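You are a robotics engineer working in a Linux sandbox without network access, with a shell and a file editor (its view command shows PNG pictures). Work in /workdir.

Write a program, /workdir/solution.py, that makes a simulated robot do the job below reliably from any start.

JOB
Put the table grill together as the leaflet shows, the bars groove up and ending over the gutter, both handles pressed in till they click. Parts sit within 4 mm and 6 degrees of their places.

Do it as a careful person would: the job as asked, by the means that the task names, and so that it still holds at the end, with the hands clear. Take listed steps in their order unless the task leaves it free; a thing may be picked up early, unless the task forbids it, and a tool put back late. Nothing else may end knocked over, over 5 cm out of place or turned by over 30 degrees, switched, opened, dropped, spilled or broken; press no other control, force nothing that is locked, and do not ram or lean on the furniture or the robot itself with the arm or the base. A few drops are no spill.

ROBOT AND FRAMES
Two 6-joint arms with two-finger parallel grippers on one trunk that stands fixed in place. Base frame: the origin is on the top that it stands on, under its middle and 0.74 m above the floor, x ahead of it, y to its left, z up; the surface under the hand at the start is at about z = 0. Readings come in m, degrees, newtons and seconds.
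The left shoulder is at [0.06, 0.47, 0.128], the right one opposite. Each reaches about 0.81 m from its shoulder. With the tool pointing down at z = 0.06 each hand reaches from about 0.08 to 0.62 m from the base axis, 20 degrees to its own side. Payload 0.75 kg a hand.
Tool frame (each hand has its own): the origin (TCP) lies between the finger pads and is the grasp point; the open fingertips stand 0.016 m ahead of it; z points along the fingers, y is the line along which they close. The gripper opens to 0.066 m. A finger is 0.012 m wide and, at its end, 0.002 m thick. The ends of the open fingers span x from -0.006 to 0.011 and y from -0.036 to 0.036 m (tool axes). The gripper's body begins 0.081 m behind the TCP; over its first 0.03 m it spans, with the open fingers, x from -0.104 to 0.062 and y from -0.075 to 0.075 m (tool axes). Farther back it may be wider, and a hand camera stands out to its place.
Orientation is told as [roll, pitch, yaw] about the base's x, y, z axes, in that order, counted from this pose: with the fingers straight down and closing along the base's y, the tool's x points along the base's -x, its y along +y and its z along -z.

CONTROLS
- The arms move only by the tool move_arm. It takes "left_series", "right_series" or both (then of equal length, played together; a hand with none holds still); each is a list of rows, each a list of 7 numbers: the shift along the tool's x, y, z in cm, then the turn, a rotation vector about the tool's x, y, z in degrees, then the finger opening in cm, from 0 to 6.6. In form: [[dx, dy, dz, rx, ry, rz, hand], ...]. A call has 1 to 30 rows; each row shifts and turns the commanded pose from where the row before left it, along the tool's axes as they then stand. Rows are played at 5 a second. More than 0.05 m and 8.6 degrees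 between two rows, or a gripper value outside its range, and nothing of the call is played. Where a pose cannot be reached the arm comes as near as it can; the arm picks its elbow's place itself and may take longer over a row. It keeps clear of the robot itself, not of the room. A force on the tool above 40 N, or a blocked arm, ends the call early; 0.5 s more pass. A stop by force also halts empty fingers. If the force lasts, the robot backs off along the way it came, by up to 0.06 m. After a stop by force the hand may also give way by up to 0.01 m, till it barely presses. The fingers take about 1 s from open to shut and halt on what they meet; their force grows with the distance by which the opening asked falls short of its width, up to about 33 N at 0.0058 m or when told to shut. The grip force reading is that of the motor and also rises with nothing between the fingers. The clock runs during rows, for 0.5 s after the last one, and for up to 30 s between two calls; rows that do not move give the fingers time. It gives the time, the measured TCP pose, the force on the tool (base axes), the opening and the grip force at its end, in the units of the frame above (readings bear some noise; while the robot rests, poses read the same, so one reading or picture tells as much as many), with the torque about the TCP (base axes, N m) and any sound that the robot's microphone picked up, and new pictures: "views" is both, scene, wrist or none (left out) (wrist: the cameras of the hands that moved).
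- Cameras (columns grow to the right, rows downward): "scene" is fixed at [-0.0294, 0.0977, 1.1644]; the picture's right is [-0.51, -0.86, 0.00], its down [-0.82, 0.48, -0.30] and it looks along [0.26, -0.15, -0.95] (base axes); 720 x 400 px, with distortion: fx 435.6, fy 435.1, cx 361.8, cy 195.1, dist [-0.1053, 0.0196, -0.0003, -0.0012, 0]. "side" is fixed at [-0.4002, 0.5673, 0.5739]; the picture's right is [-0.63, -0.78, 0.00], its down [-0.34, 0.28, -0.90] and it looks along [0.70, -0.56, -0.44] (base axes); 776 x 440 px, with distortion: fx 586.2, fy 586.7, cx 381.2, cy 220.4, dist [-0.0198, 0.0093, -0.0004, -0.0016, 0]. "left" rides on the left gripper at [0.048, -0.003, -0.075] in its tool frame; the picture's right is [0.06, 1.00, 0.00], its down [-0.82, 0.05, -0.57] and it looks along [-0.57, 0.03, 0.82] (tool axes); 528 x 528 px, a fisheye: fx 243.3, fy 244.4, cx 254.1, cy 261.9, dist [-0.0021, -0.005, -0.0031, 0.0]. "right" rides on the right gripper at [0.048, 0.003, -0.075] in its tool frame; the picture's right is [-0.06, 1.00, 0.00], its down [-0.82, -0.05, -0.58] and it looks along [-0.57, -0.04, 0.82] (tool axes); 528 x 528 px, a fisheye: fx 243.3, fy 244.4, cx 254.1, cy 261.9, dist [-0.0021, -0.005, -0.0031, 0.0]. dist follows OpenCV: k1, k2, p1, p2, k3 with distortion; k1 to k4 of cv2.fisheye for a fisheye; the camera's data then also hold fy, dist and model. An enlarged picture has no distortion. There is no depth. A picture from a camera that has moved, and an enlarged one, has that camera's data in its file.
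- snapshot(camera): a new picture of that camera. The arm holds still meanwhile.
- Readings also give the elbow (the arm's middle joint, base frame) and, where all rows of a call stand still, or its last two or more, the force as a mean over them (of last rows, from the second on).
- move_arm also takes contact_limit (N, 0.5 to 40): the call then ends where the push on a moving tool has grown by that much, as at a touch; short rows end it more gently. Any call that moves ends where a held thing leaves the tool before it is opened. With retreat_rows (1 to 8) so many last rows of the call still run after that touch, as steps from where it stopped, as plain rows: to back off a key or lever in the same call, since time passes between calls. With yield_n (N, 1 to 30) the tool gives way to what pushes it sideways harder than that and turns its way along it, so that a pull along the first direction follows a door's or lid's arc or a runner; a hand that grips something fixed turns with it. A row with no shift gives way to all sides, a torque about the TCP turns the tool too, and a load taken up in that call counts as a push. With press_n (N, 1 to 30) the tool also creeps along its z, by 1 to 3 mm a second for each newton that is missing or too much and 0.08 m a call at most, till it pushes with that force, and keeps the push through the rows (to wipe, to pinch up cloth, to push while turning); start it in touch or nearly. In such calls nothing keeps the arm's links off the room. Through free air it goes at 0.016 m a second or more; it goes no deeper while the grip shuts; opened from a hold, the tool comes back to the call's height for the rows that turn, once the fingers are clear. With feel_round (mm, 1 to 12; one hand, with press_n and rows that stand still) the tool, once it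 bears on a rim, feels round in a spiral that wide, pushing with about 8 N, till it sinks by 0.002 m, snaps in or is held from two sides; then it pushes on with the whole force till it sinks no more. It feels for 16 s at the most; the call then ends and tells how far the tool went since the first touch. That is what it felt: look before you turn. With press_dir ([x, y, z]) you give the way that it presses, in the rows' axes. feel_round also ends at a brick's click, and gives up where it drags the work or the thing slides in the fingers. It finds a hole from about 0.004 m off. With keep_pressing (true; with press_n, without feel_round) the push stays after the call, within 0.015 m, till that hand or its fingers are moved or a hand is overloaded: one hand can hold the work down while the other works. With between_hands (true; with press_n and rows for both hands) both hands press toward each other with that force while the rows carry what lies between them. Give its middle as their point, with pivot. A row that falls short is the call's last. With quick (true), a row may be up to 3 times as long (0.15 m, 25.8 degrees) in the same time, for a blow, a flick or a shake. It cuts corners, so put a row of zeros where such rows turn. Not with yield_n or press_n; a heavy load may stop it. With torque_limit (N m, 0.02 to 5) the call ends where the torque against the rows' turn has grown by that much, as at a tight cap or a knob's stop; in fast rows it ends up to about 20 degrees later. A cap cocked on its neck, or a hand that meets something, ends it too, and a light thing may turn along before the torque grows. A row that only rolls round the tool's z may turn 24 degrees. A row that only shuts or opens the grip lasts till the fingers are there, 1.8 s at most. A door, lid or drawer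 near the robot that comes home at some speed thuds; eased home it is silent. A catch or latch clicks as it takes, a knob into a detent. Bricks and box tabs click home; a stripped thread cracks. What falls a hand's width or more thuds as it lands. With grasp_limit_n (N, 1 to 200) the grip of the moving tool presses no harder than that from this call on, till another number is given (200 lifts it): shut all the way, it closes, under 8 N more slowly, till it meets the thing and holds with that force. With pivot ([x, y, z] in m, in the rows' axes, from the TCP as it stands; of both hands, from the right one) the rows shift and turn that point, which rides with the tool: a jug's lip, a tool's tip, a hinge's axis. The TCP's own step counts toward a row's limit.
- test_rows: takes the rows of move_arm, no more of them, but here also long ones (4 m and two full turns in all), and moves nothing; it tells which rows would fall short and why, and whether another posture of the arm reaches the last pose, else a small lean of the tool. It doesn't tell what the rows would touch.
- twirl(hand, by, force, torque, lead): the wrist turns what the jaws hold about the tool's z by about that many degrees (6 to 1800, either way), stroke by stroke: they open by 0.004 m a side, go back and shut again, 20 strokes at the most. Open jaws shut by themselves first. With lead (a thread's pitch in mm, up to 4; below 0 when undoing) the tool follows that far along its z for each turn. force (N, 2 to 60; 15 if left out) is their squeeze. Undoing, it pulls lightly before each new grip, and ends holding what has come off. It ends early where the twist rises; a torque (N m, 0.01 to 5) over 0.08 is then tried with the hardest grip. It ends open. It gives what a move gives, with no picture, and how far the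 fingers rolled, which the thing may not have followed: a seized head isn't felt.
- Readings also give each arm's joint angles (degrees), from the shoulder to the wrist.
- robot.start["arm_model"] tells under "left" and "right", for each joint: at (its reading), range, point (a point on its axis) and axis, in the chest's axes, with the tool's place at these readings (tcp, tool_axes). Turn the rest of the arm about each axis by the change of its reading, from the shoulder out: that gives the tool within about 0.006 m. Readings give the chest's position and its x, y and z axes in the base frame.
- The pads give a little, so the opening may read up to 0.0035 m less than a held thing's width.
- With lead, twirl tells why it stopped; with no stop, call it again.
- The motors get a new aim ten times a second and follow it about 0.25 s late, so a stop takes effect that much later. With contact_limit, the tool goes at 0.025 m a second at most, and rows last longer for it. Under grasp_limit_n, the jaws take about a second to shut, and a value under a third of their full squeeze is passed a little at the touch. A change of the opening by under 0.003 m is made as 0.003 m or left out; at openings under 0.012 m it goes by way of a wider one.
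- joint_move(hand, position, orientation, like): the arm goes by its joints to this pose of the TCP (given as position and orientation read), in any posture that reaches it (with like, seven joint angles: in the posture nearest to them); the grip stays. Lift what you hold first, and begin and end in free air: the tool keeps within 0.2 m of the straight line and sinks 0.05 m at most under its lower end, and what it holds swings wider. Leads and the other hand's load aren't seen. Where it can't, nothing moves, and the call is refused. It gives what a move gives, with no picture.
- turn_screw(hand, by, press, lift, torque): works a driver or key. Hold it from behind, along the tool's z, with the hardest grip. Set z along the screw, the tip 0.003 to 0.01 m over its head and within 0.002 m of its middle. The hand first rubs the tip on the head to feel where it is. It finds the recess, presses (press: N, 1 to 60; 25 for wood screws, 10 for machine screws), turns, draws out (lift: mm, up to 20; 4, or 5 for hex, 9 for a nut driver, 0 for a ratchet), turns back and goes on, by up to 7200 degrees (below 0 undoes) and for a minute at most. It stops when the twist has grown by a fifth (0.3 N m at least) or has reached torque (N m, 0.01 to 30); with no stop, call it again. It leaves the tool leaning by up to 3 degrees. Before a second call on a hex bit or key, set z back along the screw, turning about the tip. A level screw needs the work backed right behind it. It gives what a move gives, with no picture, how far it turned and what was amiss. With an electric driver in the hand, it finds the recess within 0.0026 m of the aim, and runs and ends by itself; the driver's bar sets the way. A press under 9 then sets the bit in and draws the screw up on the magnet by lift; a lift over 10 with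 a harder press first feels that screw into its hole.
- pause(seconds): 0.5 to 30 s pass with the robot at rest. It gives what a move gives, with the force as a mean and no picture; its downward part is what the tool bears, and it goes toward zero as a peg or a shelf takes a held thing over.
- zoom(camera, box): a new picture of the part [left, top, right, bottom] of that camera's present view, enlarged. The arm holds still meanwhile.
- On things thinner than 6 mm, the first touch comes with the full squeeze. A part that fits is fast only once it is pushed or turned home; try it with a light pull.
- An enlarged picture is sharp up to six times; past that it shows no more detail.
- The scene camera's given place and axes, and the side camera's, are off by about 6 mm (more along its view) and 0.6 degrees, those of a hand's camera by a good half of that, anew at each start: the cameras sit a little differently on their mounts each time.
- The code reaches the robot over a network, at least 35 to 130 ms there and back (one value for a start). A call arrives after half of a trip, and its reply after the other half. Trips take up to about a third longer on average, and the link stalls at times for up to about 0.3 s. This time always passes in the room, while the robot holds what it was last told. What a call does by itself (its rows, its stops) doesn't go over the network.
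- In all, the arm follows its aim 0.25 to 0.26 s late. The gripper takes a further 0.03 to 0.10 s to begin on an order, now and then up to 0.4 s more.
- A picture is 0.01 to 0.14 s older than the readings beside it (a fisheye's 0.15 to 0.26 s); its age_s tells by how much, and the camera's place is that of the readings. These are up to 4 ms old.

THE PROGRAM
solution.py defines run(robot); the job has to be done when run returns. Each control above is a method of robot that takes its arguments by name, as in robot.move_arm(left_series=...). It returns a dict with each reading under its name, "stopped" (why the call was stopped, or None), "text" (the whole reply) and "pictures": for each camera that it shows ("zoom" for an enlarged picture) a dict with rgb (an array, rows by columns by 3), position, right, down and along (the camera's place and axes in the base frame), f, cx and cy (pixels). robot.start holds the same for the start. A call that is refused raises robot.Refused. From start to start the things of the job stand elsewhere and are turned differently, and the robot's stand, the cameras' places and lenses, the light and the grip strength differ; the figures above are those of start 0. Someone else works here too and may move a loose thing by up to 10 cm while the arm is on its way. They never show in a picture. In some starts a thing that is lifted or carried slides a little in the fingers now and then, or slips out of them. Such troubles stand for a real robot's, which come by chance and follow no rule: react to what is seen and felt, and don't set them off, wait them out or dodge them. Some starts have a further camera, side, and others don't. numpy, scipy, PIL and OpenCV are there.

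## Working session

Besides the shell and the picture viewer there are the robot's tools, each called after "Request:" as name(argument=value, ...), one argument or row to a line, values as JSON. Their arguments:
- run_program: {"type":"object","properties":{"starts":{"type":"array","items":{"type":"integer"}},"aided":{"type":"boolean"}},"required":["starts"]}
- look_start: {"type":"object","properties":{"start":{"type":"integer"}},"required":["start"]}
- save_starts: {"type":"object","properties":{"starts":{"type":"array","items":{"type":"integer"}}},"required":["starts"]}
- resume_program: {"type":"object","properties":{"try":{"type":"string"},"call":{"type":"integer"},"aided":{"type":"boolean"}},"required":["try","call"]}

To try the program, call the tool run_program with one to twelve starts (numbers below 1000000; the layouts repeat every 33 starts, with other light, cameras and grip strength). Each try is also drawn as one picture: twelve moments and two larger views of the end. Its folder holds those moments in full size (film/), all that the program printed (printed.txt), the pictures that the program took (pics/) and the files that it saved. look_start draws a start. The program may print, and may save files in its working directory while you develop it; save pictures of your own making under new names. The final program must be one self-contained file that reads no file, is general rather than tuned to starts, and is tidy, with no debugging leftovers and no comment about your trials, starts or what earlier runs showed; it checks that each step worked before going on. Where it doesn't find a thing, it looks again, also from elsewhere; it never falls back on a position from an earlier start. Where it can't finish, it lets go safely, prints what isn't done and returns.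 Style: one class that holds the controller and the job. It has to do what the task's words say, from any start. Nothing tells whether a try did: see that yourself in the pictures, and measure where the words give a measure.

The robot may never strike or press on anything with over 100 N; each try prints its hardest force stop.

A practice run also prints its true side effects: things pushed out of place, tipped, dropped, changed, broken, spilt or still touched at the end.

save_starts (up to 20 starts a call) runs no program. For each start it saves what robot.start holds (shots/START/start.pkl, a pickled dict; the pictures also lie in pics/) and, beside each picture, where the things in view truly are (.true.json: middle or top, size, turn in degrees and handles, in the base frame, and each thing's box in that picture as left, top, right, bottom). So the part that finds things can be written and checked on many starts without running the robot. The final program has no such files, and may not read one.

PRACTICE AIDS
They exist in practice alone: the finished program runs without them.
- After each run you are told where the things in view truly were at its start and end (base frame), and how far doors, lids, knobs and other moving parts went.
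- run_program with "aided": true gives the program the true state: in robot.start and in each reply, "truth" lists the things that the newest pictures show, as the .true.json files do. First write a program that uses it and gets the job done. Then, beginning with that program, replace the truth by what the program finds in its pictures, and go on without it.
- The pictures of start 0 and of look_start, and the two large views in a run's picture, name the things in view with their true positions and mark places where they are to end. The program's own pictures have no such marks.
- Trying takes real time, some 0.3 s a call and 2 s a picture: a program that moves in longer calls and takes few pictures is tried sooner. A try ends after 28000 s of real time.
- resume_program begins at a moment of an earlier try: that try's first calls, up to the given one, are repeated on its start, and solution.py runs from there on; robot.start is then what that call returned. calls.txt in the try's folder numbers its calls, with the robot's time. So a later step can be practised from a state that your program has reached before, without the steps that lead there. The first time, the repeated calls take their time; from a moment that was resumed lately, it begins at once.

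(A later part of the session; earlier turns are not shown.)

Request:
run_program(
  starts=[0],
)

```text
start 0: the program ran to its end; ended at 1 s after 15 calls; force stops 0; side effects: none; picture: runs/003_start0/film.png
truly, at the start (base frame, m): grill firebox middle [0.232, -0.052, 0.051], turned 10.0 degrees; fire brick middle [0.289, -0.236, 0.01], turned -3.0 degrees; fire brick middle [0.167, -0.317, 0.01], turned 0.0 degrees; ember pan middle [0.338, -0.515, 0.01], turned -50.0 degrees; grease cup middle [0.438, -0.044, 0.017], turned 95.0 degrees; grease gutter middle [0.557, -0.311, 0.009], turned -108.0 degrees; notched rail middle [0.46, 0.25, 0.02], turned -90.0 degrees; notched rail middle [0.546, 0.283, 0.015], turned -74.0 degrees; grooved grill bar middle [0.438, 0.437, 0.009], turned -89.0 degrees; grooved grill bar middle [0.315, 0.307, 0.019], turned -90.0 degrees; grooved grill bar middle [0.315, 0.269, 0.019], turned -90.0 degrees; grooved grill bar middle [0.315, 0.231, 0.019], turned -90.0 degrees; grooved grill bar middle [0.315, 0.193, 0.019], turned -90.0 degrees; grooved grill bar middle [0.315, 0.155, 0.019], turned -90.0 degrees; wooden grill handle middle [0.522, 0.06, 0.007], turned 81.0 degrees; wooden grill handle middle [0.584, -0.125, 0.011], turned -119.0 degrees
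truly, at the end (base frame, m): grill firebox middle [0.232, -0.052, 0.051], turned 10.0 degrees; fire brick middle [0.289, -0.236, 0.01], turned -3.0 degrees; fire brick middle [0.167, -0.317, 0.01], turned 0.0 degrees; ember pan middle [0.338, -0.515, 0.01], turned -50.0 degrees; grease cup middle [0.438, -0.044, 0.017], turned 95.0 degrees; grease gutter middle [0.557, -0.311, 0.009], turned -108.0 degrees; notched rail middle [0.46, 0.25, 0.02], turned -90.0 degrees; notched rail middle [0.546, 0.283, 0.015], turned -74.0 degrees; grooved grill bar middle [0.438, 0.437, 0.009], turned -89.0 degrees; grooved grill bar middle [0.315, 0.307, 0.019], turned -90.0 degrees; grooved grill bar middle [0.315, 0.269, 0.019], turned -90.0 degrees; grooved grill bar middle [0.315, 0.231, 0.019], turned -90.0 degrees; grooved grill bar middle [0.315, 0.193, 0.019], turned -90.0 degrees; grooved grill bar middle [0.315, 0.155, 0.019], turned -90.0 degrees; wooden grill handle middle [0.522, 0.06, 0.007], turned 81.0 degrees; wooden grill handle middle [0.584, -0.125, 0.011], turned -119.0 degrees
7.40 times; it has an f, cx and cy of its own
7.42 times; it has an f, cx and cy of its own
7.61 times; it has an f, cx and cy of its own
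7.59 times; it has an f, cx and cy of its own
7.71 times; it has an f, cx and cy of its own
4.92 times; it has an f, cx and cy of its own
6.32 times; it has an f, cx and cy of its own
7.38 times; it has an f, cx and cy of its own
7.36 times; it has an f, cx and cy of its own
7.75 times; it has an f, cx and cy of its own
6.79 times; it has an f, cx and cy of its own
8.04 times; it has an f, cx and cy of its own
7.94 times; it has an f, cx and cy of its own
7.18 times; it has an f, cx and cy of its own
8.83 times; it has an f, cx and cy of its own
```

```bash
cd /workdir; mkdir -p tools; cat > tools/mont.py <<'EOF'
import sys
from PIL import Image
def mont(files,out,cols=2,scale=1.0):
    ims=[Image.open(f).convert('RGB') if isinstance(f,str) else Image.fromarray(f) for f in files]
    ims=[i.resize((int(i.width*scale),int(i.height*scale)),Image.LANCZOS) for i in ims]
    w=max(i.width for i in ims);h=max(i.height for i in ims)
    rows=(len(ims)+cols-1)//cols
    M=Image.new('RGB',(w*cols,h*rows))
    for k,i in enumerate(ims): M.paste(i,((k%cols)*w,(k//cols)*h))
    M.save(out)
if __name__=='__main__':
    mont(sys.argv[4:],sys.argv[1],int(sys.argv[2]),float(sys.argv[3]))
EOF
P=runs/003_start0/pics; python3 tools/mont.py /tmp/a.png 2 1 $P/00{1,2,3,4,5,7}_zoom.png;  python3 tools/mont.py /tmp/b.png 2 1 $P/0{08,09,10,11,12,13,14,15}_zoom.png
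```

```text
(no output)
```

View /tmp/a.png

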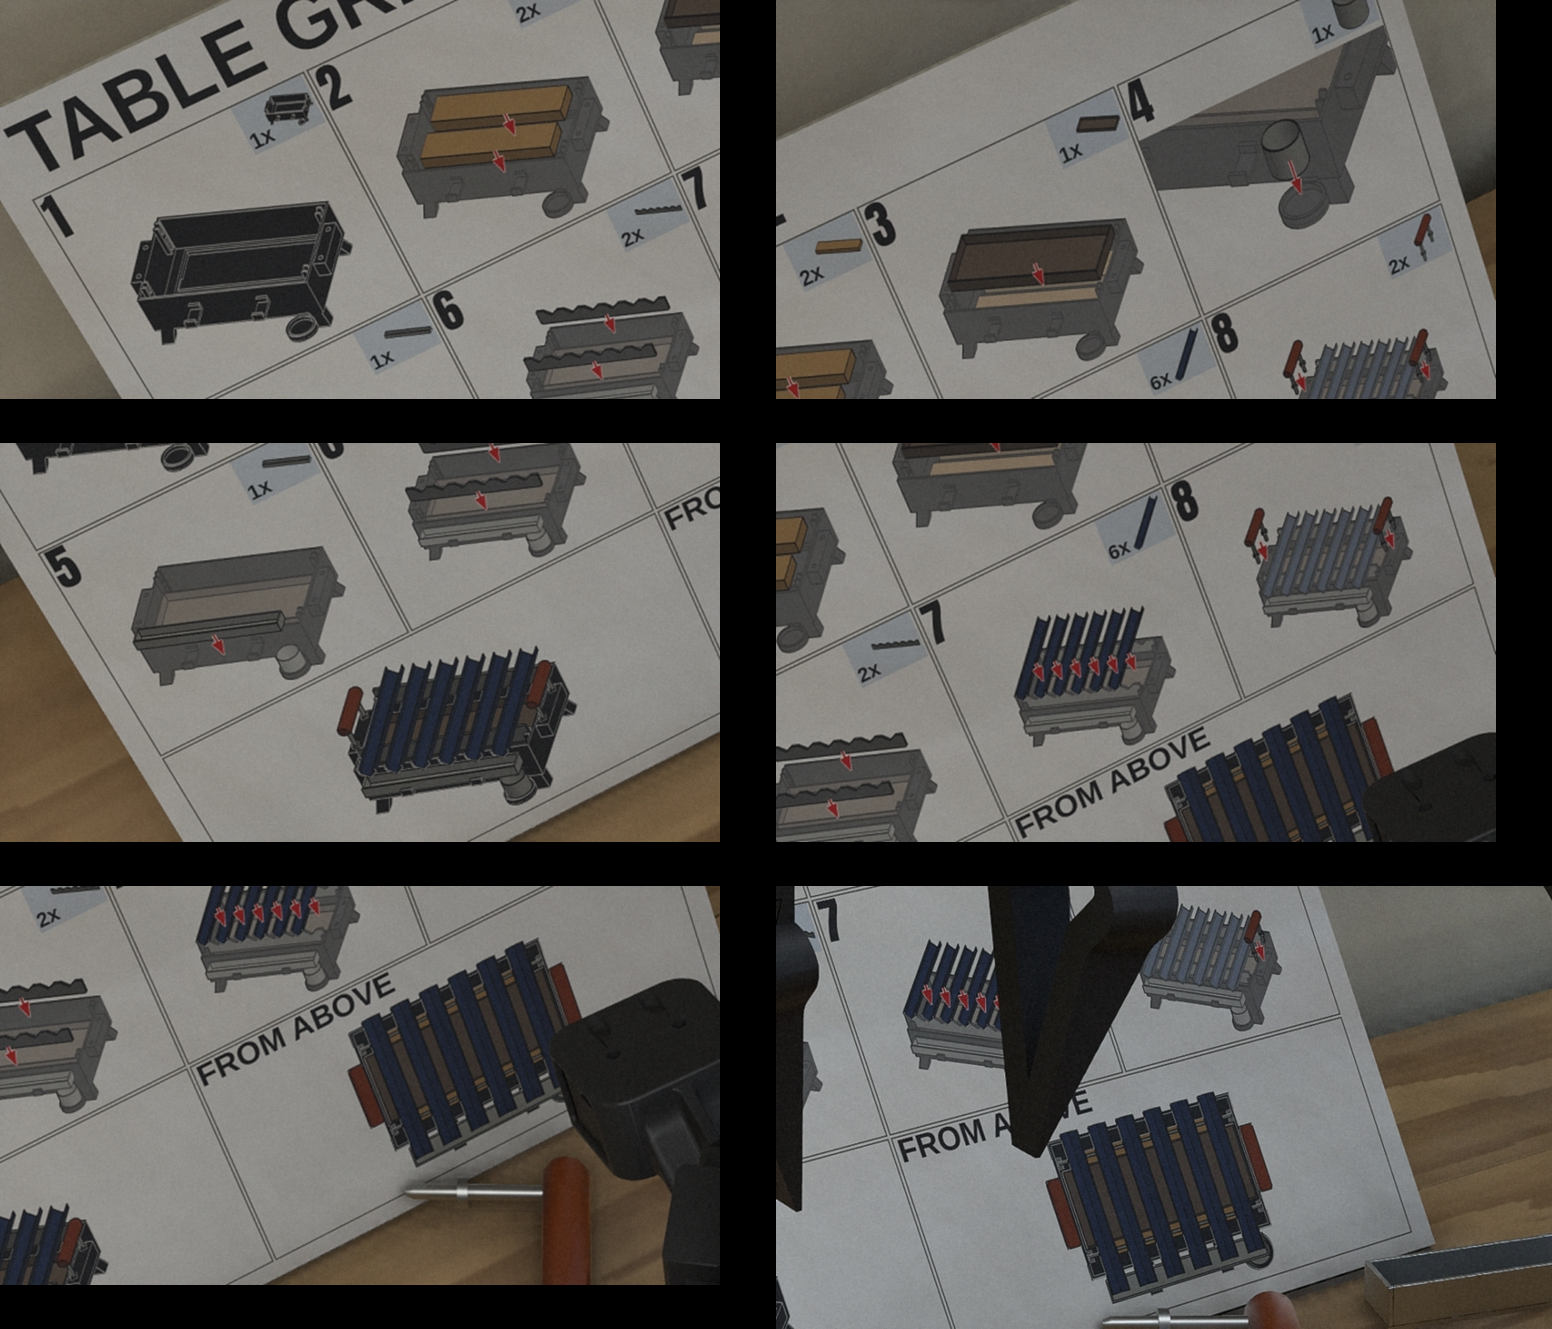

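View /tmp/b.png

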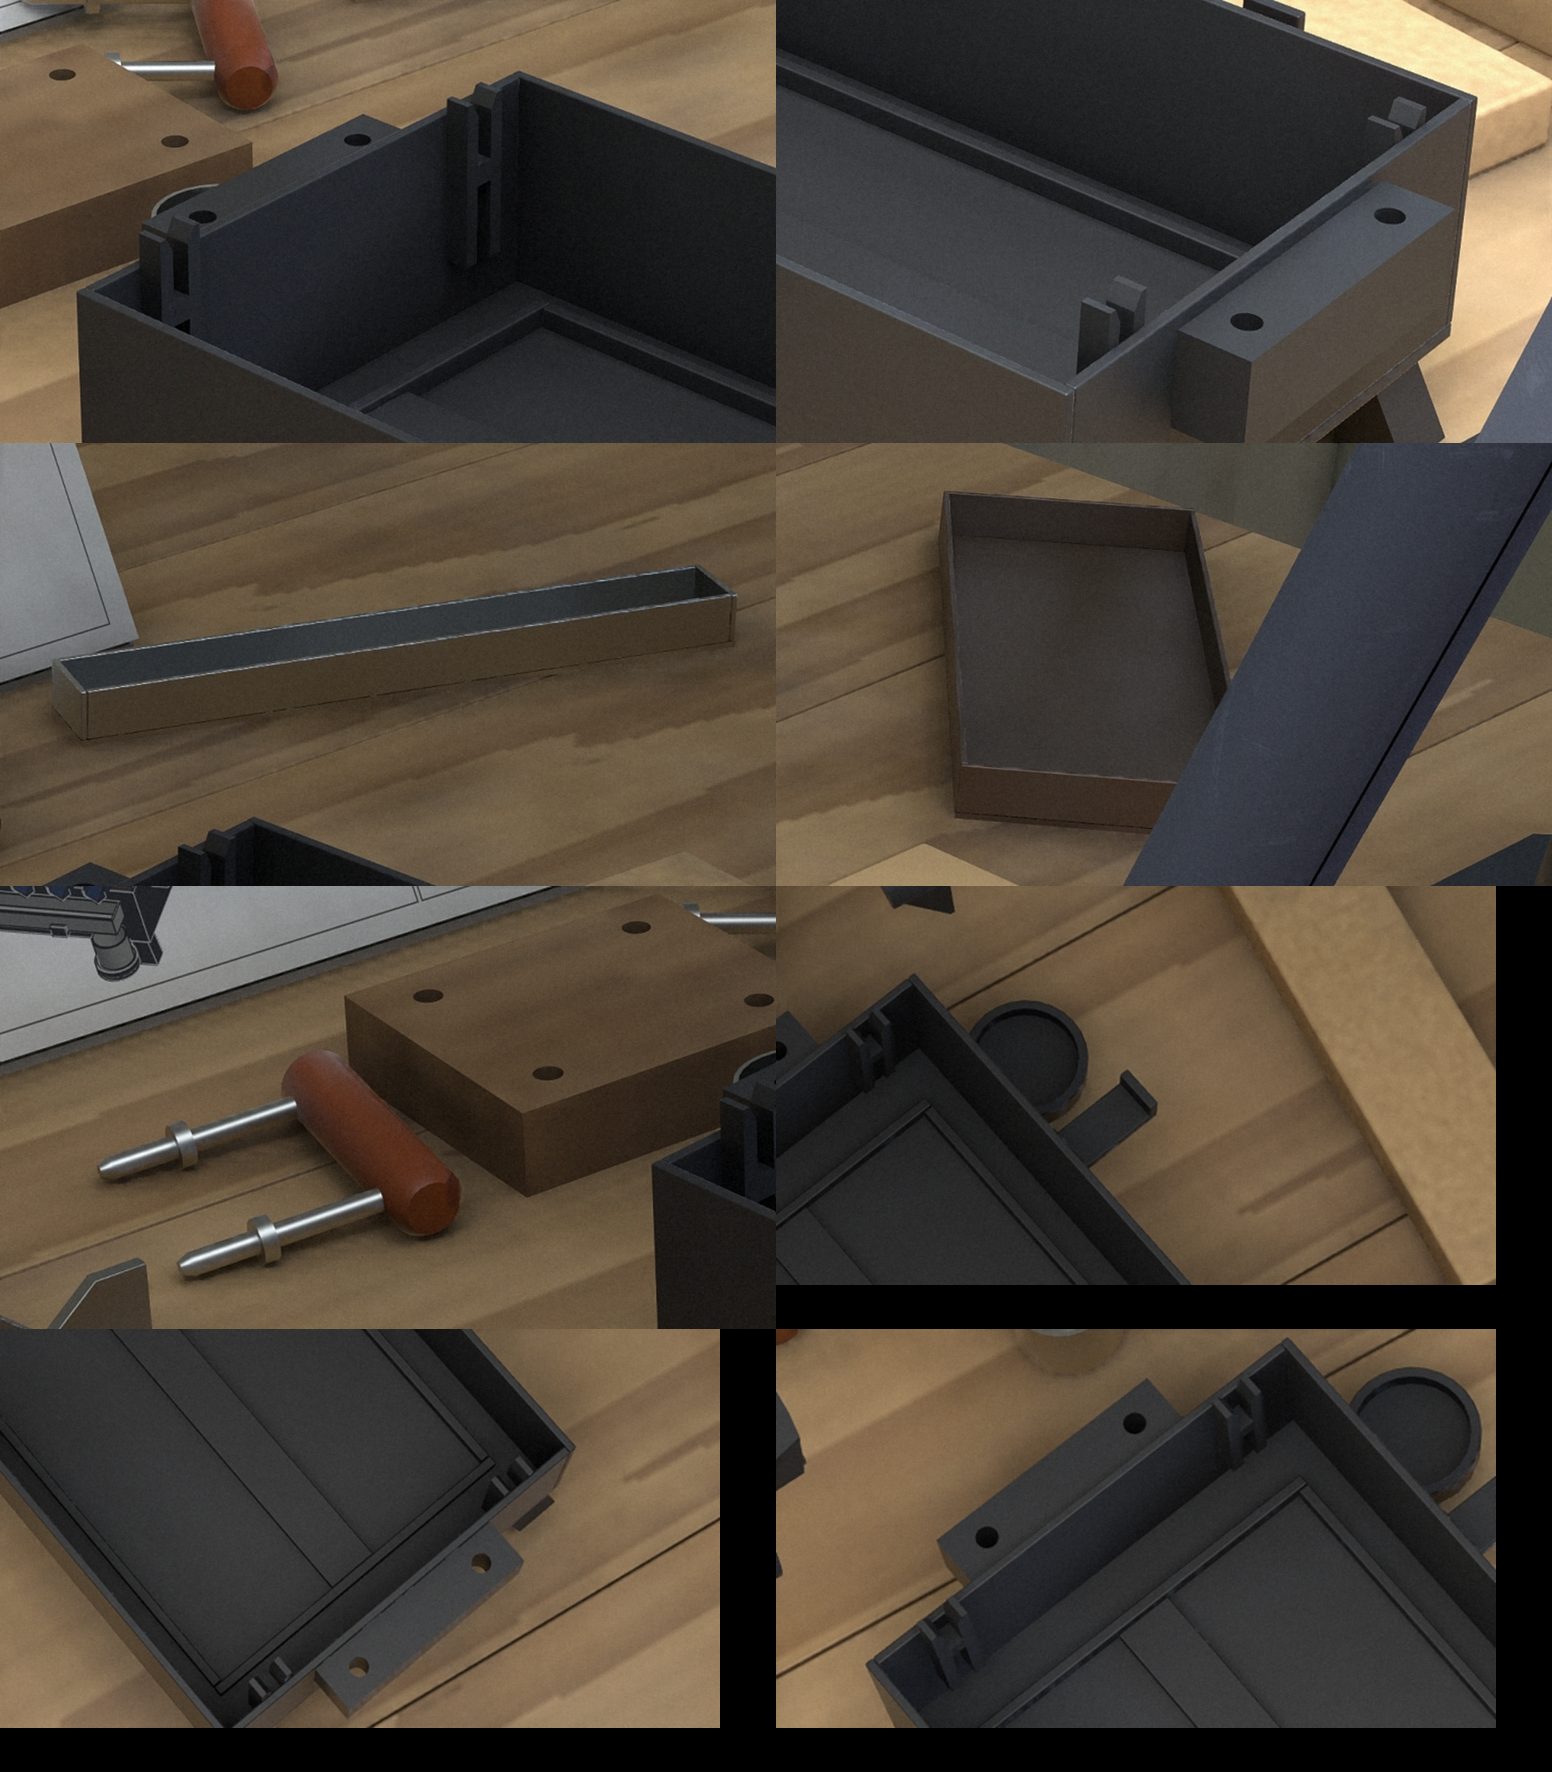

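```bash
cd /workdir
cat > solution.py <<'EOF'
import numpy as np, pickle
from scipy.spatial.transform import Rotation as Rot
R0=np.diag([-1.,1,-1])
def pose(r,h):
    T=np.eye(4);T[:3,:3]=Rot.from_euler('xyz',r[h+'_orientation'],degrees=True).as_matrix()@R0;T[:3,3]=r[h+'_position'];return T
def mk(p,rpy):
    T=np.eye(4);T[:3,:3]=Rot.from_euler('xyz',rpy,degrees=True).as_matrix()@R0;T[:3,3]=p;return T
def rows(A,B,g,step=0.03,ang=7):
    rv=Rot.from_matrix(A[:3,:3].T@B[:3,:3]).as_rotvec()
    n=int(max(1,np.ceil(np.linalg.norm(B[:3,3]-A[:3,3])/step),np.ceil(np.degrees(np.linalg.norm(rv))/ang)))
    out=[];R=A[:3,:3]
    for i in range(n):
        out.append([*(R.T@(B[:3,3]-A[:3,3])/n*100),*np.degrees(rv/n),g]);R=R@Rot.from_rotvec(rv/n).as_matrix()
    return [[float(v) for v in r] for r in out]
def run(robot):
    log=[]
    cmd={h:pose(robot.start,h) for h in ('left','right')}
    def go(h,T,g=6.6,views=None,still=2):
        rs=rows(cmd[h],T,g)+[[0,0,0,0,0,0,g]]*still
        while rs:
            kw={h+'_series':rs[:30]};rs=rs[30:]
            if views and not rs: kw['views']=views
            r=robot.move_arm(**kw)
        cmd[h]=T
        M=pose(r,h)
        print(h,np.round(T[:3,3],3),'err mm',np.round((M[:3,3]-T[:3,3])*1000,1),'deg',np.round(np.degrees(Rot.from_matrix(M[:3,:3]@T[:3,:3].T).as_rotvec()),1),r[h+'_ft_force'],r[h+'_joint angles'],r['stopped'],r['time'])
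        log.append((h,T,r))
        return r
    r=go('left',mk([0.2,0.55,0.33],[0,0,0]));print(r['text'])
    go('right',mk([0.2,-0.55,0.33],[0,0,0]))
    r=robot.snapshot(camera='scene');log.append((None,None,r))
    fb=[t for t in robot.start['truth'] if 'firebox' in t['name']][0]
    c=np.array(fb['centre'])
    rng=np.random.default_rng(1)
    for h,s in (('right',-1),('left',1)):
        sh=np.array([0.06,0.47*s,0.128])
        k=0
        while k<22:
            p=np.array([c[0]+rng.uniform(-.15,.15),c[1]+s*rng.uniform(-.08,.25),rng.uniform(.15,.26)])
            az=np.degrees(np.arctan2(p[1]-sh[1],p[0]-sh[0]))
            R=Rot.from_euler('z',az,degrees=True)*Rot.from_euler('yx',[rng.uniform(-35,10),rng.uniform(-20,20)],degrees=True)*Rot.from_euler('z',rng.uniform(-100,100),degrees=True)
            T=np.eye(4);T[:3,:3]=R.as_matrix()@R0;T[:3,3]=p
            w=p-0.2*T[:3,2]
            if np.linalg.norm(w-sh)>0.585: continue
            cam=T@[0.048,0,-0.075,1];al=T[:3,:3]@[-0.57,0,0.82];d=c-cam[:3]
            if d@al/np.linalg.norm(d)<0.75: continue
            if abs(Rot.from_matrix(cmd[h][:3,:3].T@T[:3,:3]).magnitude())>2.0: continue
            go(h,T,g=[6.6,6.6,4,2.4,0.4,0][k%6],views='wrist',still=4);k+=1
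        go(h,mk([0.25,0.3*s,0.3],[0,0,-40*s]))
        go(h,mk([0.2,0.55*s,0.33],[0,0,0]))
    pickle.dump((robot.start,log),open('log.pkl','wb'))
EOF
```

```text
(no output)
```

Request:
run_program(
  starts=[0],
  aided=true,
)

```text
start 0: the program ran to its end; ended at 157 s after 51 calls; force stops 0; side effects: none; picture: runs/004_start0/film.png
truly, at the start (base frame, m): grill firebox middle [0.232, -0.052, 0.051], turned 10.0 degrees; fire brick middle [0.289, -0.236, 0.01], turned -3.0 degrees; fire brick middle [0.167, -0.317, 0.01], turned 0.0 degrees; ember pan middle [0.338, -0.515, 0.01], turned -50.0 degrees; grease cup middle [0.438, -0.044, 0.017], turned 95.0 degrees; grease gutter middle [0.557, -0.311, 0.009], turned -108.0 degrees; notched rail middle [0.46, 0.25, 0.02], turned -90.0 degrees; notched rail middle [0.546, 0.283, 0.015], turned -74.0 degrees; grooved grill bar middle [0.438, 0.437, 0.009], turned -89.0 degrees; grooved grill bar middle [0.315, 0.307, 0.019], turned -90.0 degrees; grooved grill bar middle [0.315, 0.269, 0.019], turned -90.0 degrees; grooved grill bar middle [0.315, 0.231, 0.019], turned -90.0 degrees; grooved grill bar middle [0.315, 0.193, 0.019], turned -90.0 degrees; grooved grill bar middle [0.315, 0.155, 0.019], turned -90.0 degrees; wooden grill handle middle [0.522, 0.06, 0.007], turned 81.0 degrees; wooden grill handle middle [0.584, -0.125, 0.011], turned -119.0 degrees
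truly, at the end (base frame, m): grill firebox middle [0.232, -0.052, 0.051], turned 10.0 degrees; fire brick middle [0.289, -0.236, 0.01], turned -3.0 degrees; fire brick middle [0.167, -0.317, 0.01], turned 0.0 degrees; ember pan middle [0.338, -0.515, 0.01], turned -50.0 degrees; grease cup middle [0.438, -0.044, 0.017], turned 95.0 degrees; grease gutter middle [0.557, -0.311, 0.009], turned -108.0 degrees; notched rail middle [0.46, 0.25, 0.02], turned -90.0 degrees; notched rail middle [0.546, 0.283, 0.015], turned -74.0 degrees; grooved grill bar middle [0.438, 0.437, 0.009], turned -89.0 degrees; grooved grill bar middle [0.315, 0.307, 0.019], turned -90.0 degrees; grooved grill bar middle [0.315, 0.269, 0.019], turned -90.0 degrees; grooved grill bar middle [0.315, 0.231, 0.019], turned -90.0 degrees; grooved grill bar middle [0.315, 0.193, 0.019], turned -90.0 degrees; grooved grill bar middle [0.315, 0.155, 0.019], turned -90.0 degrees; wooden grill handle middle [0.522, 0.06, 0.007], turned 81.0 degrees; wooden grill handle middle [0.584, -0.125, 0.011], turned -119.0 degrees
deg [ 0.3 -0.3  0.2] [-2.1, 3.4, -1.7] [60.9, 29.8, 0.0, 53.4, 7.4, 94.2, 1.0] None 107.9
left [ 0.16  -0.003  0.209] err mm [ 3.3 -1.1 -5.2] deg [ 0.7 -0.5  0.4] [0.9, -3.4, 1.3] [74.0, 7.2, 0.0, 90.2, 10.9, 56.1, -21.5] None 110.5
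left [0.224 0.132 0.221] err mm [-0.2 -2.  -1.1] deg [ 0.2 -0.4 -0. ] [1.0, -1.4, 0.6] [72.9, -2.1, 0.0, 96.0, -16.7, 79.0, -51.0] None 113.5
left [0.297 0.052 0.197] err mm [-1.7 -0.7  1. ] deg [ 0.1 -0.5 -0.4] [-2.5, 4.5, -1.8] [66.4, 31.2, 0.0, 51.9, -14.4, 104.3, -52.1] None 115.6
left [0.132 0.17  0.167] err mm [ 3.4 -0.5 -1. ] deg [ 0.1 -0.8 -0.2] [1.4, -2.2, -0.1] [71.6, -8.3, 0.0, 111.6, 6.9, 76.5, -34.5] None 118.4
left [0.248 0.174 0.15 ] err mm [-0.4 -1.7  0.2] deg [ 0.3 -0.3 -0.7] [1.4, -1.8, 0.7] [63.9, -14.8, 0.0, 125.9, -16.0, 42.8, -8.4] None 121.0
left [ 0.088 -0.078  0.184] err mm [ 3.1  1.2 -1.7] deg [ 0.5 -1.  -0.2] [0.3, 4.2, -1.2] [85.0, 32.8, 0.0, 51.3, 4.8, 85.5, 74.7] None 124.8
left [ 0.193 -0.024  0.229] err mm [-2.  -3.  -7.3] deg [ 0.8 -0.4  0.2] [0.8, -4.3, 0.7] [78.8, 17.6, 0.0, 70.2, -9.6, 72.9, 11.4] None 128.2
left [0.123 0.008 0.209] err mm [ 2.9 -1.4 -6.3] deg [ 0.7 -0.8  0.1] [1.4, -3.5, -0.5] [84.0, 11.4, 0.0, 81.5, -5.3, 72.5, 2.0] None 130.1
left [0.206 0.095 0.186] err mm [-1.3 -2.7 -2.5] deg [ 0.4 -0.4  0.1] [1.1, -3.2, -0.3] [74.1, 4.7, 0.0, 93.6, -10.6, 75.4, -67.1] None 133.3
left [0.135 0.139 0.183] err mm [ 0.9 -1.8 -1.5] deg [ 0.3 -0.8 -0.5] [0.7, -2.1, 0.1] [74.0, -6.6, 0.0, 106.9, 5.5, 73.8, -61.9] None 135.3
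left [0.212 0.155 0.192] err mm [ 2.4 -0.5  2.8] deg [-0.2 -0.6 -0.2] [0.6, -1.1, 0.6] [74.7, -8.0, 0.0, 108.1, -20.5, 71.2, -39.8] None 137.7
left [0.3   0.028 0.237] err mm [-3.6 -0.1  0.4] deg [ 0.5 -0.5 -0.6] [-1.2, 2.7, -2.1] [62.9, 15.8, 0.0, 69.3, -2.6, 76.4, -25.9] None 140.2
left [0.34  0.172 0.253] err mm [ 1.  -4.6 -1.5] deg [-0.1  0.1 -0. ] [1.8, -2.8, 1.1] [47.1, 4.9, 0.0, 80.0, 0.0, 86.6, -92.2] None 143.2
left [ 0.225 -0.034  0.214] err mm [-0.   1.5  0.2] deg [ 0.3 -0.7 -0.4] [-1.1, 2.4, -0.6] [66.0, 22.5, 0.0, 64.6, 16.2, 76.3, -0.6] None 147.0
left [0.322 0.162 0.258] err mm [-1.  -2.4 -1.8] deg [ 0.3 -0.1 -0.3] [1.6, -1.1, 1.3] [44.7, -2.9, 0.0, 90.6, 11.2, 75.0, -82.8] None 150.4
left [0.25 0.3  0.3 ] err mm [ 0.1 -2.6  2. ] deg [-0.5 -0.5 -0.6] [0.5, -0.1, 1.0] [42.2, -18.3, 0.0, 94.7, 0.0, 102.9, 1.5] None 154.0
left [0.2  0.55 0.33] err mm [-2.1 -0.4 -4.8] deg [-1.6 -0.4 -0.2] [0.6, -1.4, -2.6] [-31.9, -33.6, 0.0, 101.3, 1.7, 112.9, -31.5] None 156.7
```

```bash
cd /workdir; head -c 2500 runs/004_start0/printed.txt; ls runs/004_start0 runs/004_start0/pics | head -20; P=runs/004_start0/pics; python3 tools/mont.py /tmp/a.png 3 1 $P/00{2,3,4,5,6,7}_right.png
```

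```text
left [0.2  0.55 0.33] err mm [-2.3 -0.9 -6.4] deg [-1.4  0.2 -0.1] [-0.4, -0.8, -2.3] [-31.3, -33.6, 0.0, 101.5, 1.2, 112.9, -31.0] None 4.0
time: 4.0
left_position: [0.1977, 0.5491, 0.3236]
left_orientation: [-1.4, 0.2, -0.1]
left_ft_force: [-0.4, -0.8, -2.3]
left_mean force: [-0.89, -0.58, -2.22]
left_moment: [0.05, -0.04, 0.03]
left_finger_gap: 0.0659
left_grip_force: 0.2
left_joint angles: [-31.3, -33.6, 0.0, 101.5, 1.2, 112.9, -31.0]
left_elbow: [-0.039, 0.4098, 0.411]
right_position: [0.3322, -0.1169, 0.2496]
right_orientation: [-1.0, 0.7, 0.5]
right_ft_force: [0.1, -0.4, 0.4]
right_mean force: [-0.12, 0.65, 0.43]
right_moment: [-0.06, 0.01, 0.01]
right_finger_gap: 0.0659
right_grip_force: 0.0
right_joint angles: [52.4, 19.4, 0.0, 59.5, 0.0, 102.4, 51.9]
right_elbow: [0.1551, -0.3471, 0.391]
left joints allow a turn about the tool's z of: [140.0, -200.0]
chest position: [0.0001, -0.0001, 0.1279]
chest axes: [[1.0, 0.0, 0.0], [0.0, 1.0, 0.0], [0.0, 0.0, 1.0]]
right [ 0.2  -0.55  0.33] err mm [-2.4 -1.6 -5.4] deg [ 1.2  0.2 -0.1] [-1.4, 0.5, -2.6] [-31.8, -33.3, 0.0, 101.2, 1.0, 113.0, -31.4] None 8.2
right [ 0.181 -0.232  0.183] err mm [-0.8 -3.4 -0.1] deg [ 0.1 -0.2 -0.3] [0.4, -0.5, 0.5] [75.9, -25.8, 0.0, 126.1, -18.6, 69.1, 35.7] None 12.0
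right [ 0.37  -0.211  0.21 ] err mm [-4.4 -2.4 -1.2] deg [ 0.1  0.3 -0.2] [-1.7, -1.4, -1.6] [47.5, -5.6, 0.0, 104.1, -17.4, 61.6, -83.2] None 16.2
right [ 0.237 -0.01   0.219] err mm [ 0.4 -3.3 -0.4] deg [-0.6 -0.4  0. ] [-1.7, -5.5, -1.0] [67.2, 28.7, 0.0, 50.8, 4.0, 100.9, -84.6] None 19.4
right [ 0.26  -0.058  0.242] err mm [-1.1  1.6 -4.1] deg [-0.6  0.2  0.7] [1.3, 3.7, 1.8] [64.2, 12.0, 0.0, 73.3, 0.4, 83.3, -51.3] None 21.9
right [ 0.126 -0.242  0.225] err mm [0.7 0.2 0.3] deg [-0.  -0.6 -0.1] [0.0, 1.3, 1.1] [84.1, -22.1, 0.0, 113.6, -12.6, 91.1, -49.9] None 24.9
right [0.139 0.001 0.244] err mm [-2.2 -0.9 -1.1] deg [-0.3 -0.7  0.5] [-1.8, -5.4, -3.3] [74.9, 30.6, 0.0, 43.9, 14.7, 110.4, 3.7] None 28.3
right [0.164 0.026 0.221] err mm [-2.  -0.5  3. ] deg [ 0.1 -0.4  0.9] [-0.2, 0.3, 0.2] [73.2, 30.9, 0.0, 46.9, 13.5, 100.4, 40.7] None 30.9
right [ 0.147 -0.183  0.239] err mm [ 1.1  1.4 -1.9] deg [ 0.1 -0.5 -0.6] [-0.3, 2.8, 0.6] [81.5, -4.8, 0.0, 95.6, -13.0, 99.7, 12.5] None 33.8
right [ 0.35  -0.111  0.215] err mm [-3.9 -2.7 -2.2] deg [-0.4  0.5  0. ] [-1.1, -1.8, -0.5] [47.9, -1.4, 0.0, 101.2, 10.2, 47.4, -89.5] None 37.4
right [ 0.114 -0.181  0.192] err mm [ 2.9 -0.1 -0. ] deg [ 0.  -0.8  0.2] [0.2runs/004_start0:
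calls.txt
film
film.png
log.pkl
pics
printed.txt
solution.py

runs/004_start0/pics:
000_left.json
000_left.png
000_right.json
000_right.png
000_scene.json
000_scene.png
000_side.json
000_side.png
004_scene.json
004_scene.pngTraceback (most recent call last):
  File "/workdir/tools/mont.py", line 12, in <module>
    mont(sys.argv[4:],sys.argv[1],int(sys.argv[2]),float(sys.argv[3]))
    ~~~~^^^^^^^^^^^^^^^^^^^^^^^^^^^^^^^^^^^^^^^^^^^^^^^^^^^^^^^^^^^^^^
  File "/workdir/tools/mont.py", line 4, in mont
    ims=[Image.open(f).convert('RGB') if isinstance(f,str) else Image.fromarray(f) for f in files]
         ~~~~~~~~~~^^^
    fp = builtins.open(filename, "rb")
FileNotFoundError: [Errno 2] No such file or directory: 'runs/004_start0/pics/002_right.png'
```

View /tmp/a.png

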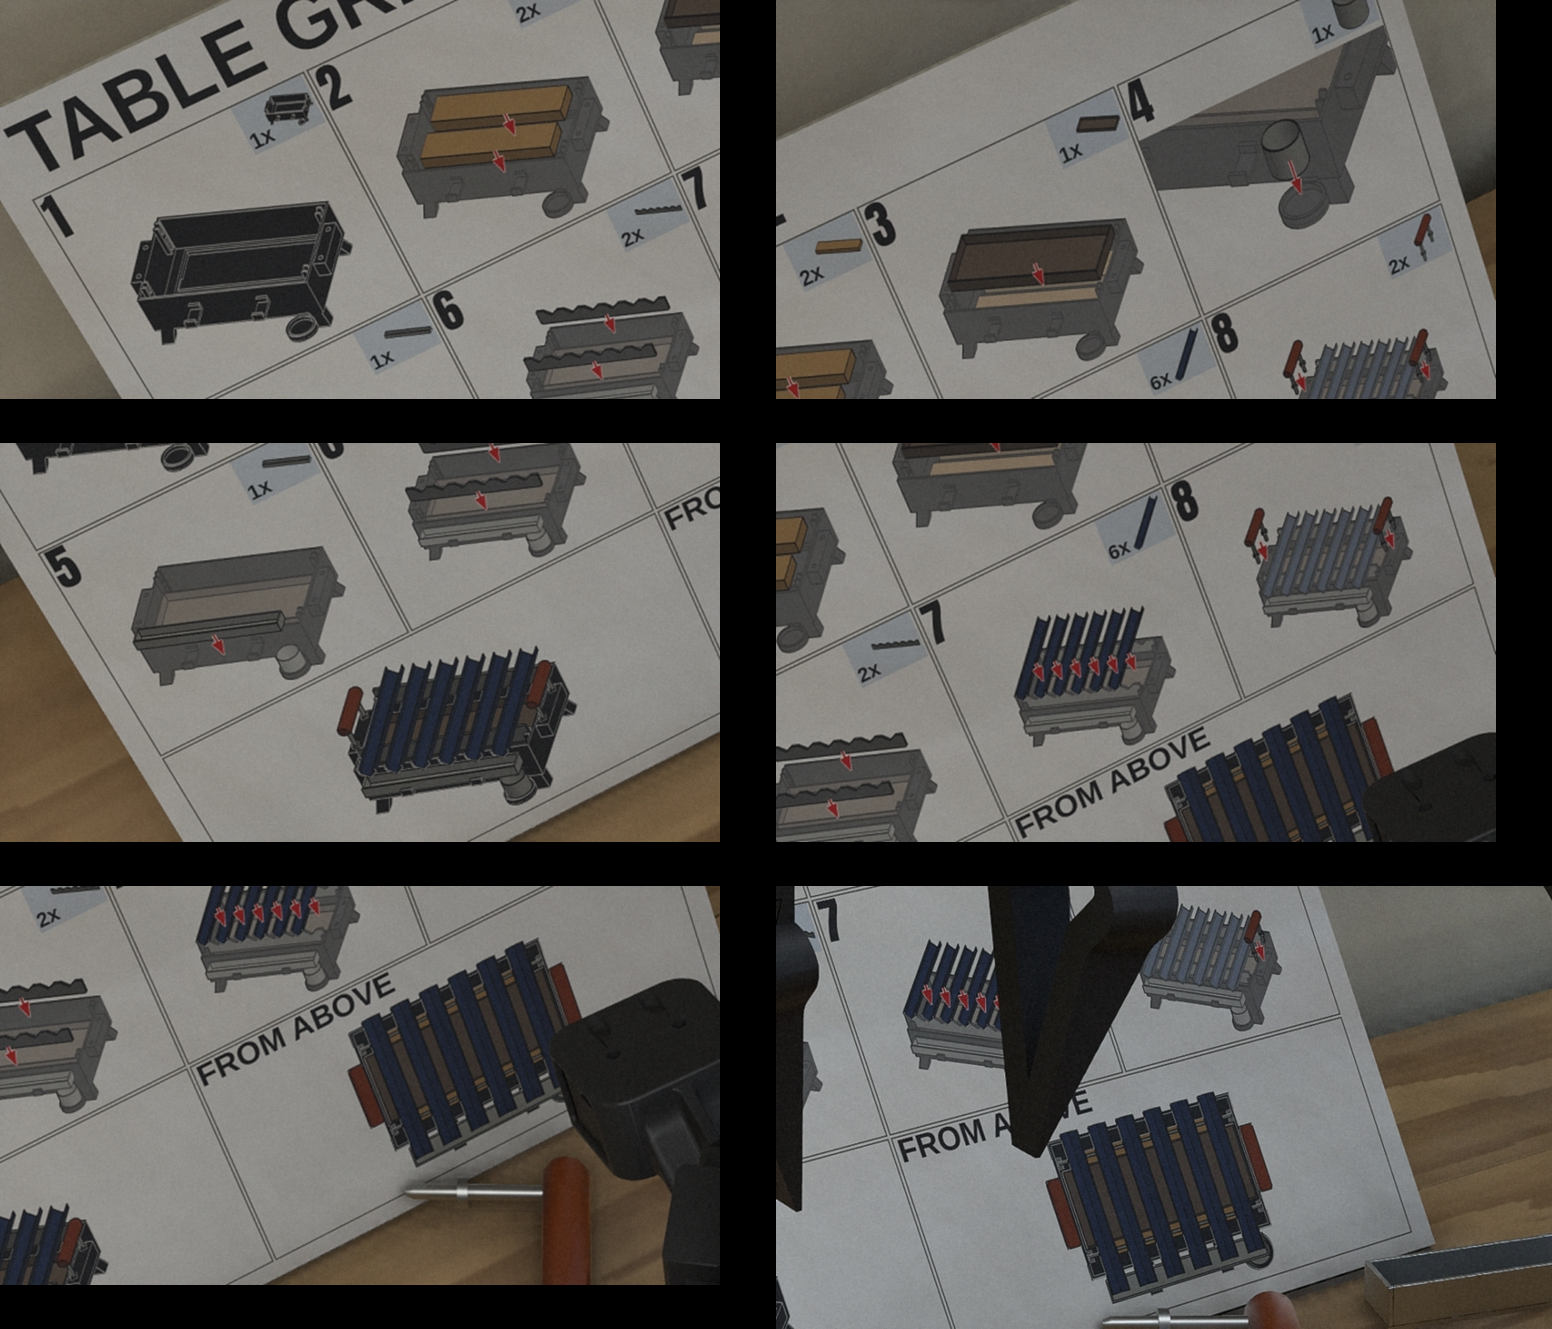

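```bash
cd /workdir; P=runs/004_start0/pics; python3 tools/mont.py /tmp/a2.png 3 1 $(ls $P/*_right.png | sed -n 2,7p)
```

```text
(no output)
```

View /tmp/a2.png

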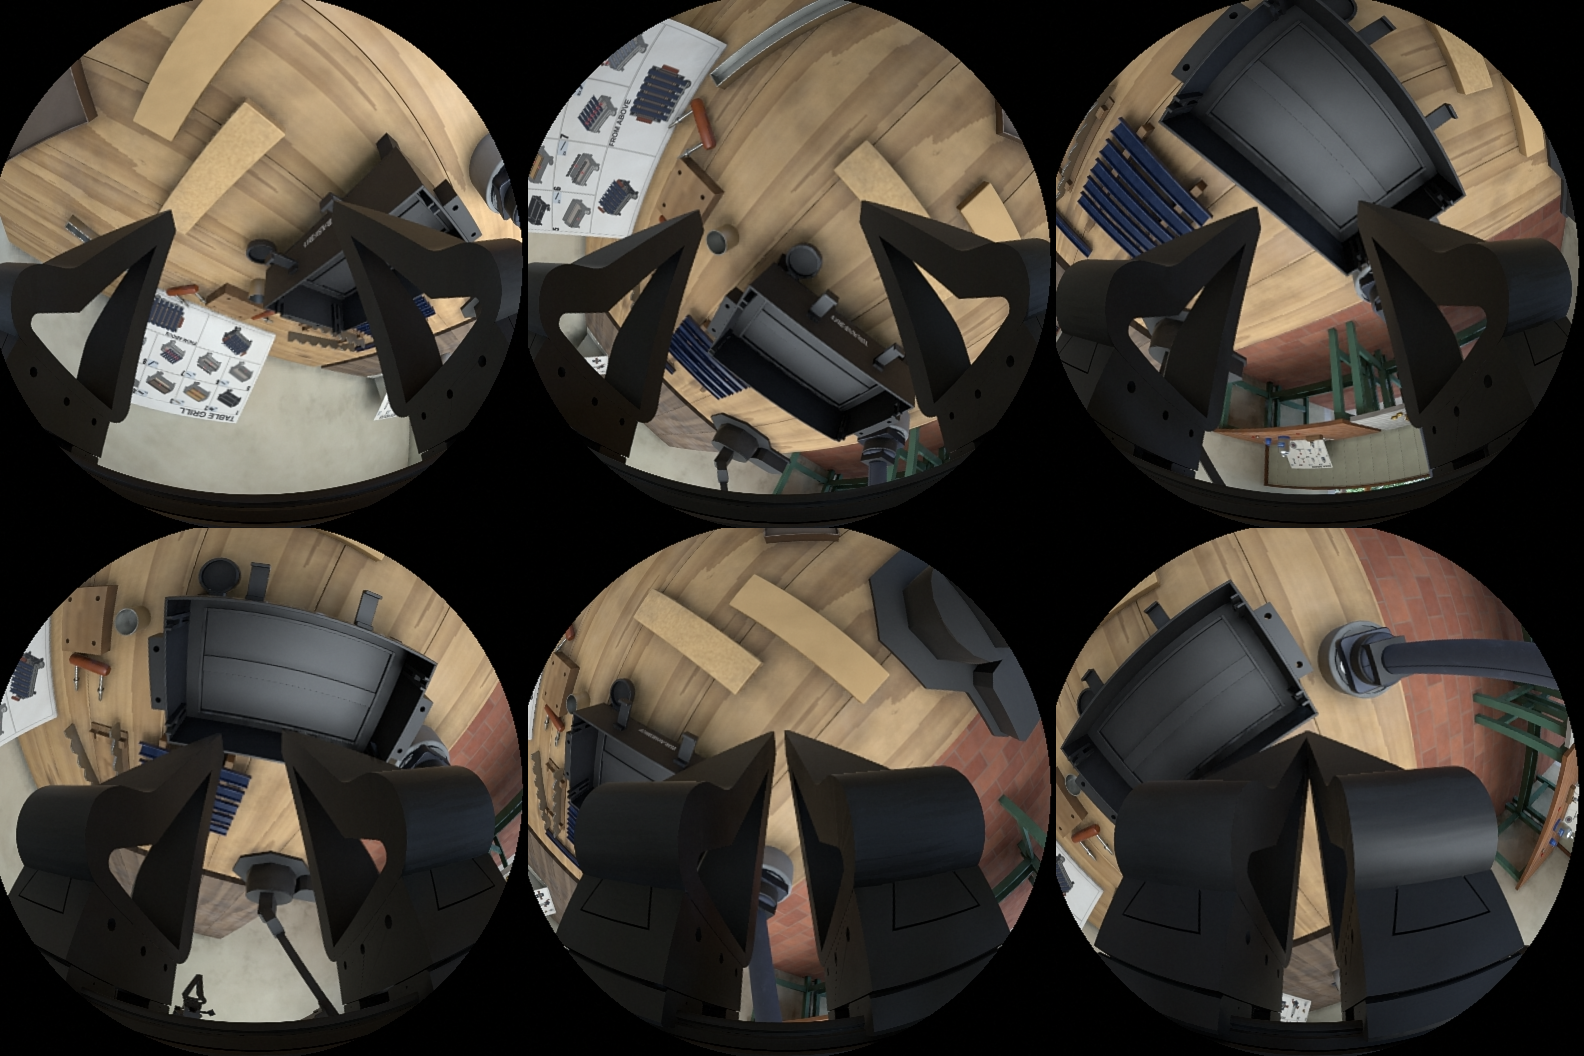

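```bash
cd /workdir; cat > tools/dev.py <<'EOF'
import json, numpy as np, cv2, pickle, glob
from PIL import Image
from scipy.spatial.transform import Rotation as Rot
def load(path):
    p=json.load(open(path.replace('.png','.json')));p['rgb']=np.array(Image.open(path).convert('RGB'));return p
def camT(p):
    R=np.column_stack([p['right'],p['down'],p['along']]);u,_,vt=np.linalg.svd(R);T=np.eye(4);T[:3,:3]=u@vt;T[:3,3]=p['position'];return T
def proj(p,P,T=None):
    T=camT(p) if T is None else T
    Q=(P-T[:3,3])@T[:3,:3];x,y,z=Q[...,0],Q[...,1],Q[...,2]
    if p.get('model')=='fisheye':
        r=np.hypot(x,y)+1e-12;t=np.arctan2(r,z);k=p['dist'];t2=t*t
        s=t*(1+t2*(k[0]+t2*(k[1]+t2*(k[2]+t2*k[3]))))/r;a,b=x*s,y*s
    else:
        a,b=x/z,y/z
        if 'dist' in p:
            k1,k2,p1,p2,k3=p['dist'];r2=a*a+b*b;g=1+r2*(k1+r2*(k2+r2*k3))
            a,b=a*g+2*p1*a*b+p2*(r2+2*a*a),b*g+p1*(r2+2*b*b)+2*p2*a*b
    return np.stack([p['f']*a+p['cx'],p.get('fy',p['f'])*b+p['cy']],-1)
def frame(c,yaw):
    T=np.eye(4);T[:3,:3]=Rot.from_euler('z',yaw,degrees=True).as_matrix();T[:3,3]=c;return T
def ortho(p,F,xr,yr,res,z=0,T=None,plane='xy',gamma=1.0,grid=0.01):
    xs=np.arange(xr[0],xr[1],res);ys=np.arange(yr[1],yr[0],-res);X,Y=np.meshgrid(xs,ys);Z=np.full_like(X,z)
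    P=np.stack({'xy':(X,Y,Z),'xz':(X,Z,Y),'yz':(Z,X,Y)}[plane],-1)@F[:3,:3].T+F[:3,3]
    uv=proj(p,P,T).astype(np.float32)
    im=cv2.remap(p['rgb'],uv[...,0],uv[...,1],cv2.INTER_CUBIC)
    im=np.ascontiguousarray((255*(im/255.)**gamma).astype(np.uint8))
    if grid:
        ov=im.copy()
        for x in np.arange(np.ceil(xr[0]/grid)*grid,xr[1],grid):
            c=int(round((x-xr[0])/res));cv2.line(ov,(c,0),(c,im.shape[0]),(0,255,0),1)
            if round(x/grid)%2==0: cv2.putText(im,'%d'%round(x*1000),(c-12,12),0,0.38,(255,255,0),1);cv2.putText(ov,'%d'%round(x*1000),(c-12,12),0,0.38,(255,255,0),1)
        for y in np.arange(np.ceil(yr[0]/grid)*grid,yr[1],grid):
            c=int(round((yr[1]-y)/res));cv2.line(ov,(0,c),(im.shape[1],c),(0,255,0),1)
            if round(y/grid)%2==0: cv2.putText(im,'%d'%round(y*1000),(0,c+4),0,0.38,(255,255,0),1);cv2.putText(ov,'%d'%round(y*1000),(0,c+4),0,0.38,(255,255,0),1)
        im=cv2.addWeighted(im,0.8,ov,0.2,0)
    return im
def save(im,f): Image.fromarray(im).save(f)
EOF
python3 - <<'EOF'
import sys;sys.path.insert(0,'tools')
from dev import *
p=load('runs/002_start0/pics/006_zoom.png')
F=frame([0.232,-0.052,0],10)@frame([0,0.0225,0],0)
save(ortho(p,F,(-.17,.17),(-.15,.11),0.00025,z=0.095,gamma=0.6),'/tmp/a.png')
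EOF
```

```text
(no output)
```

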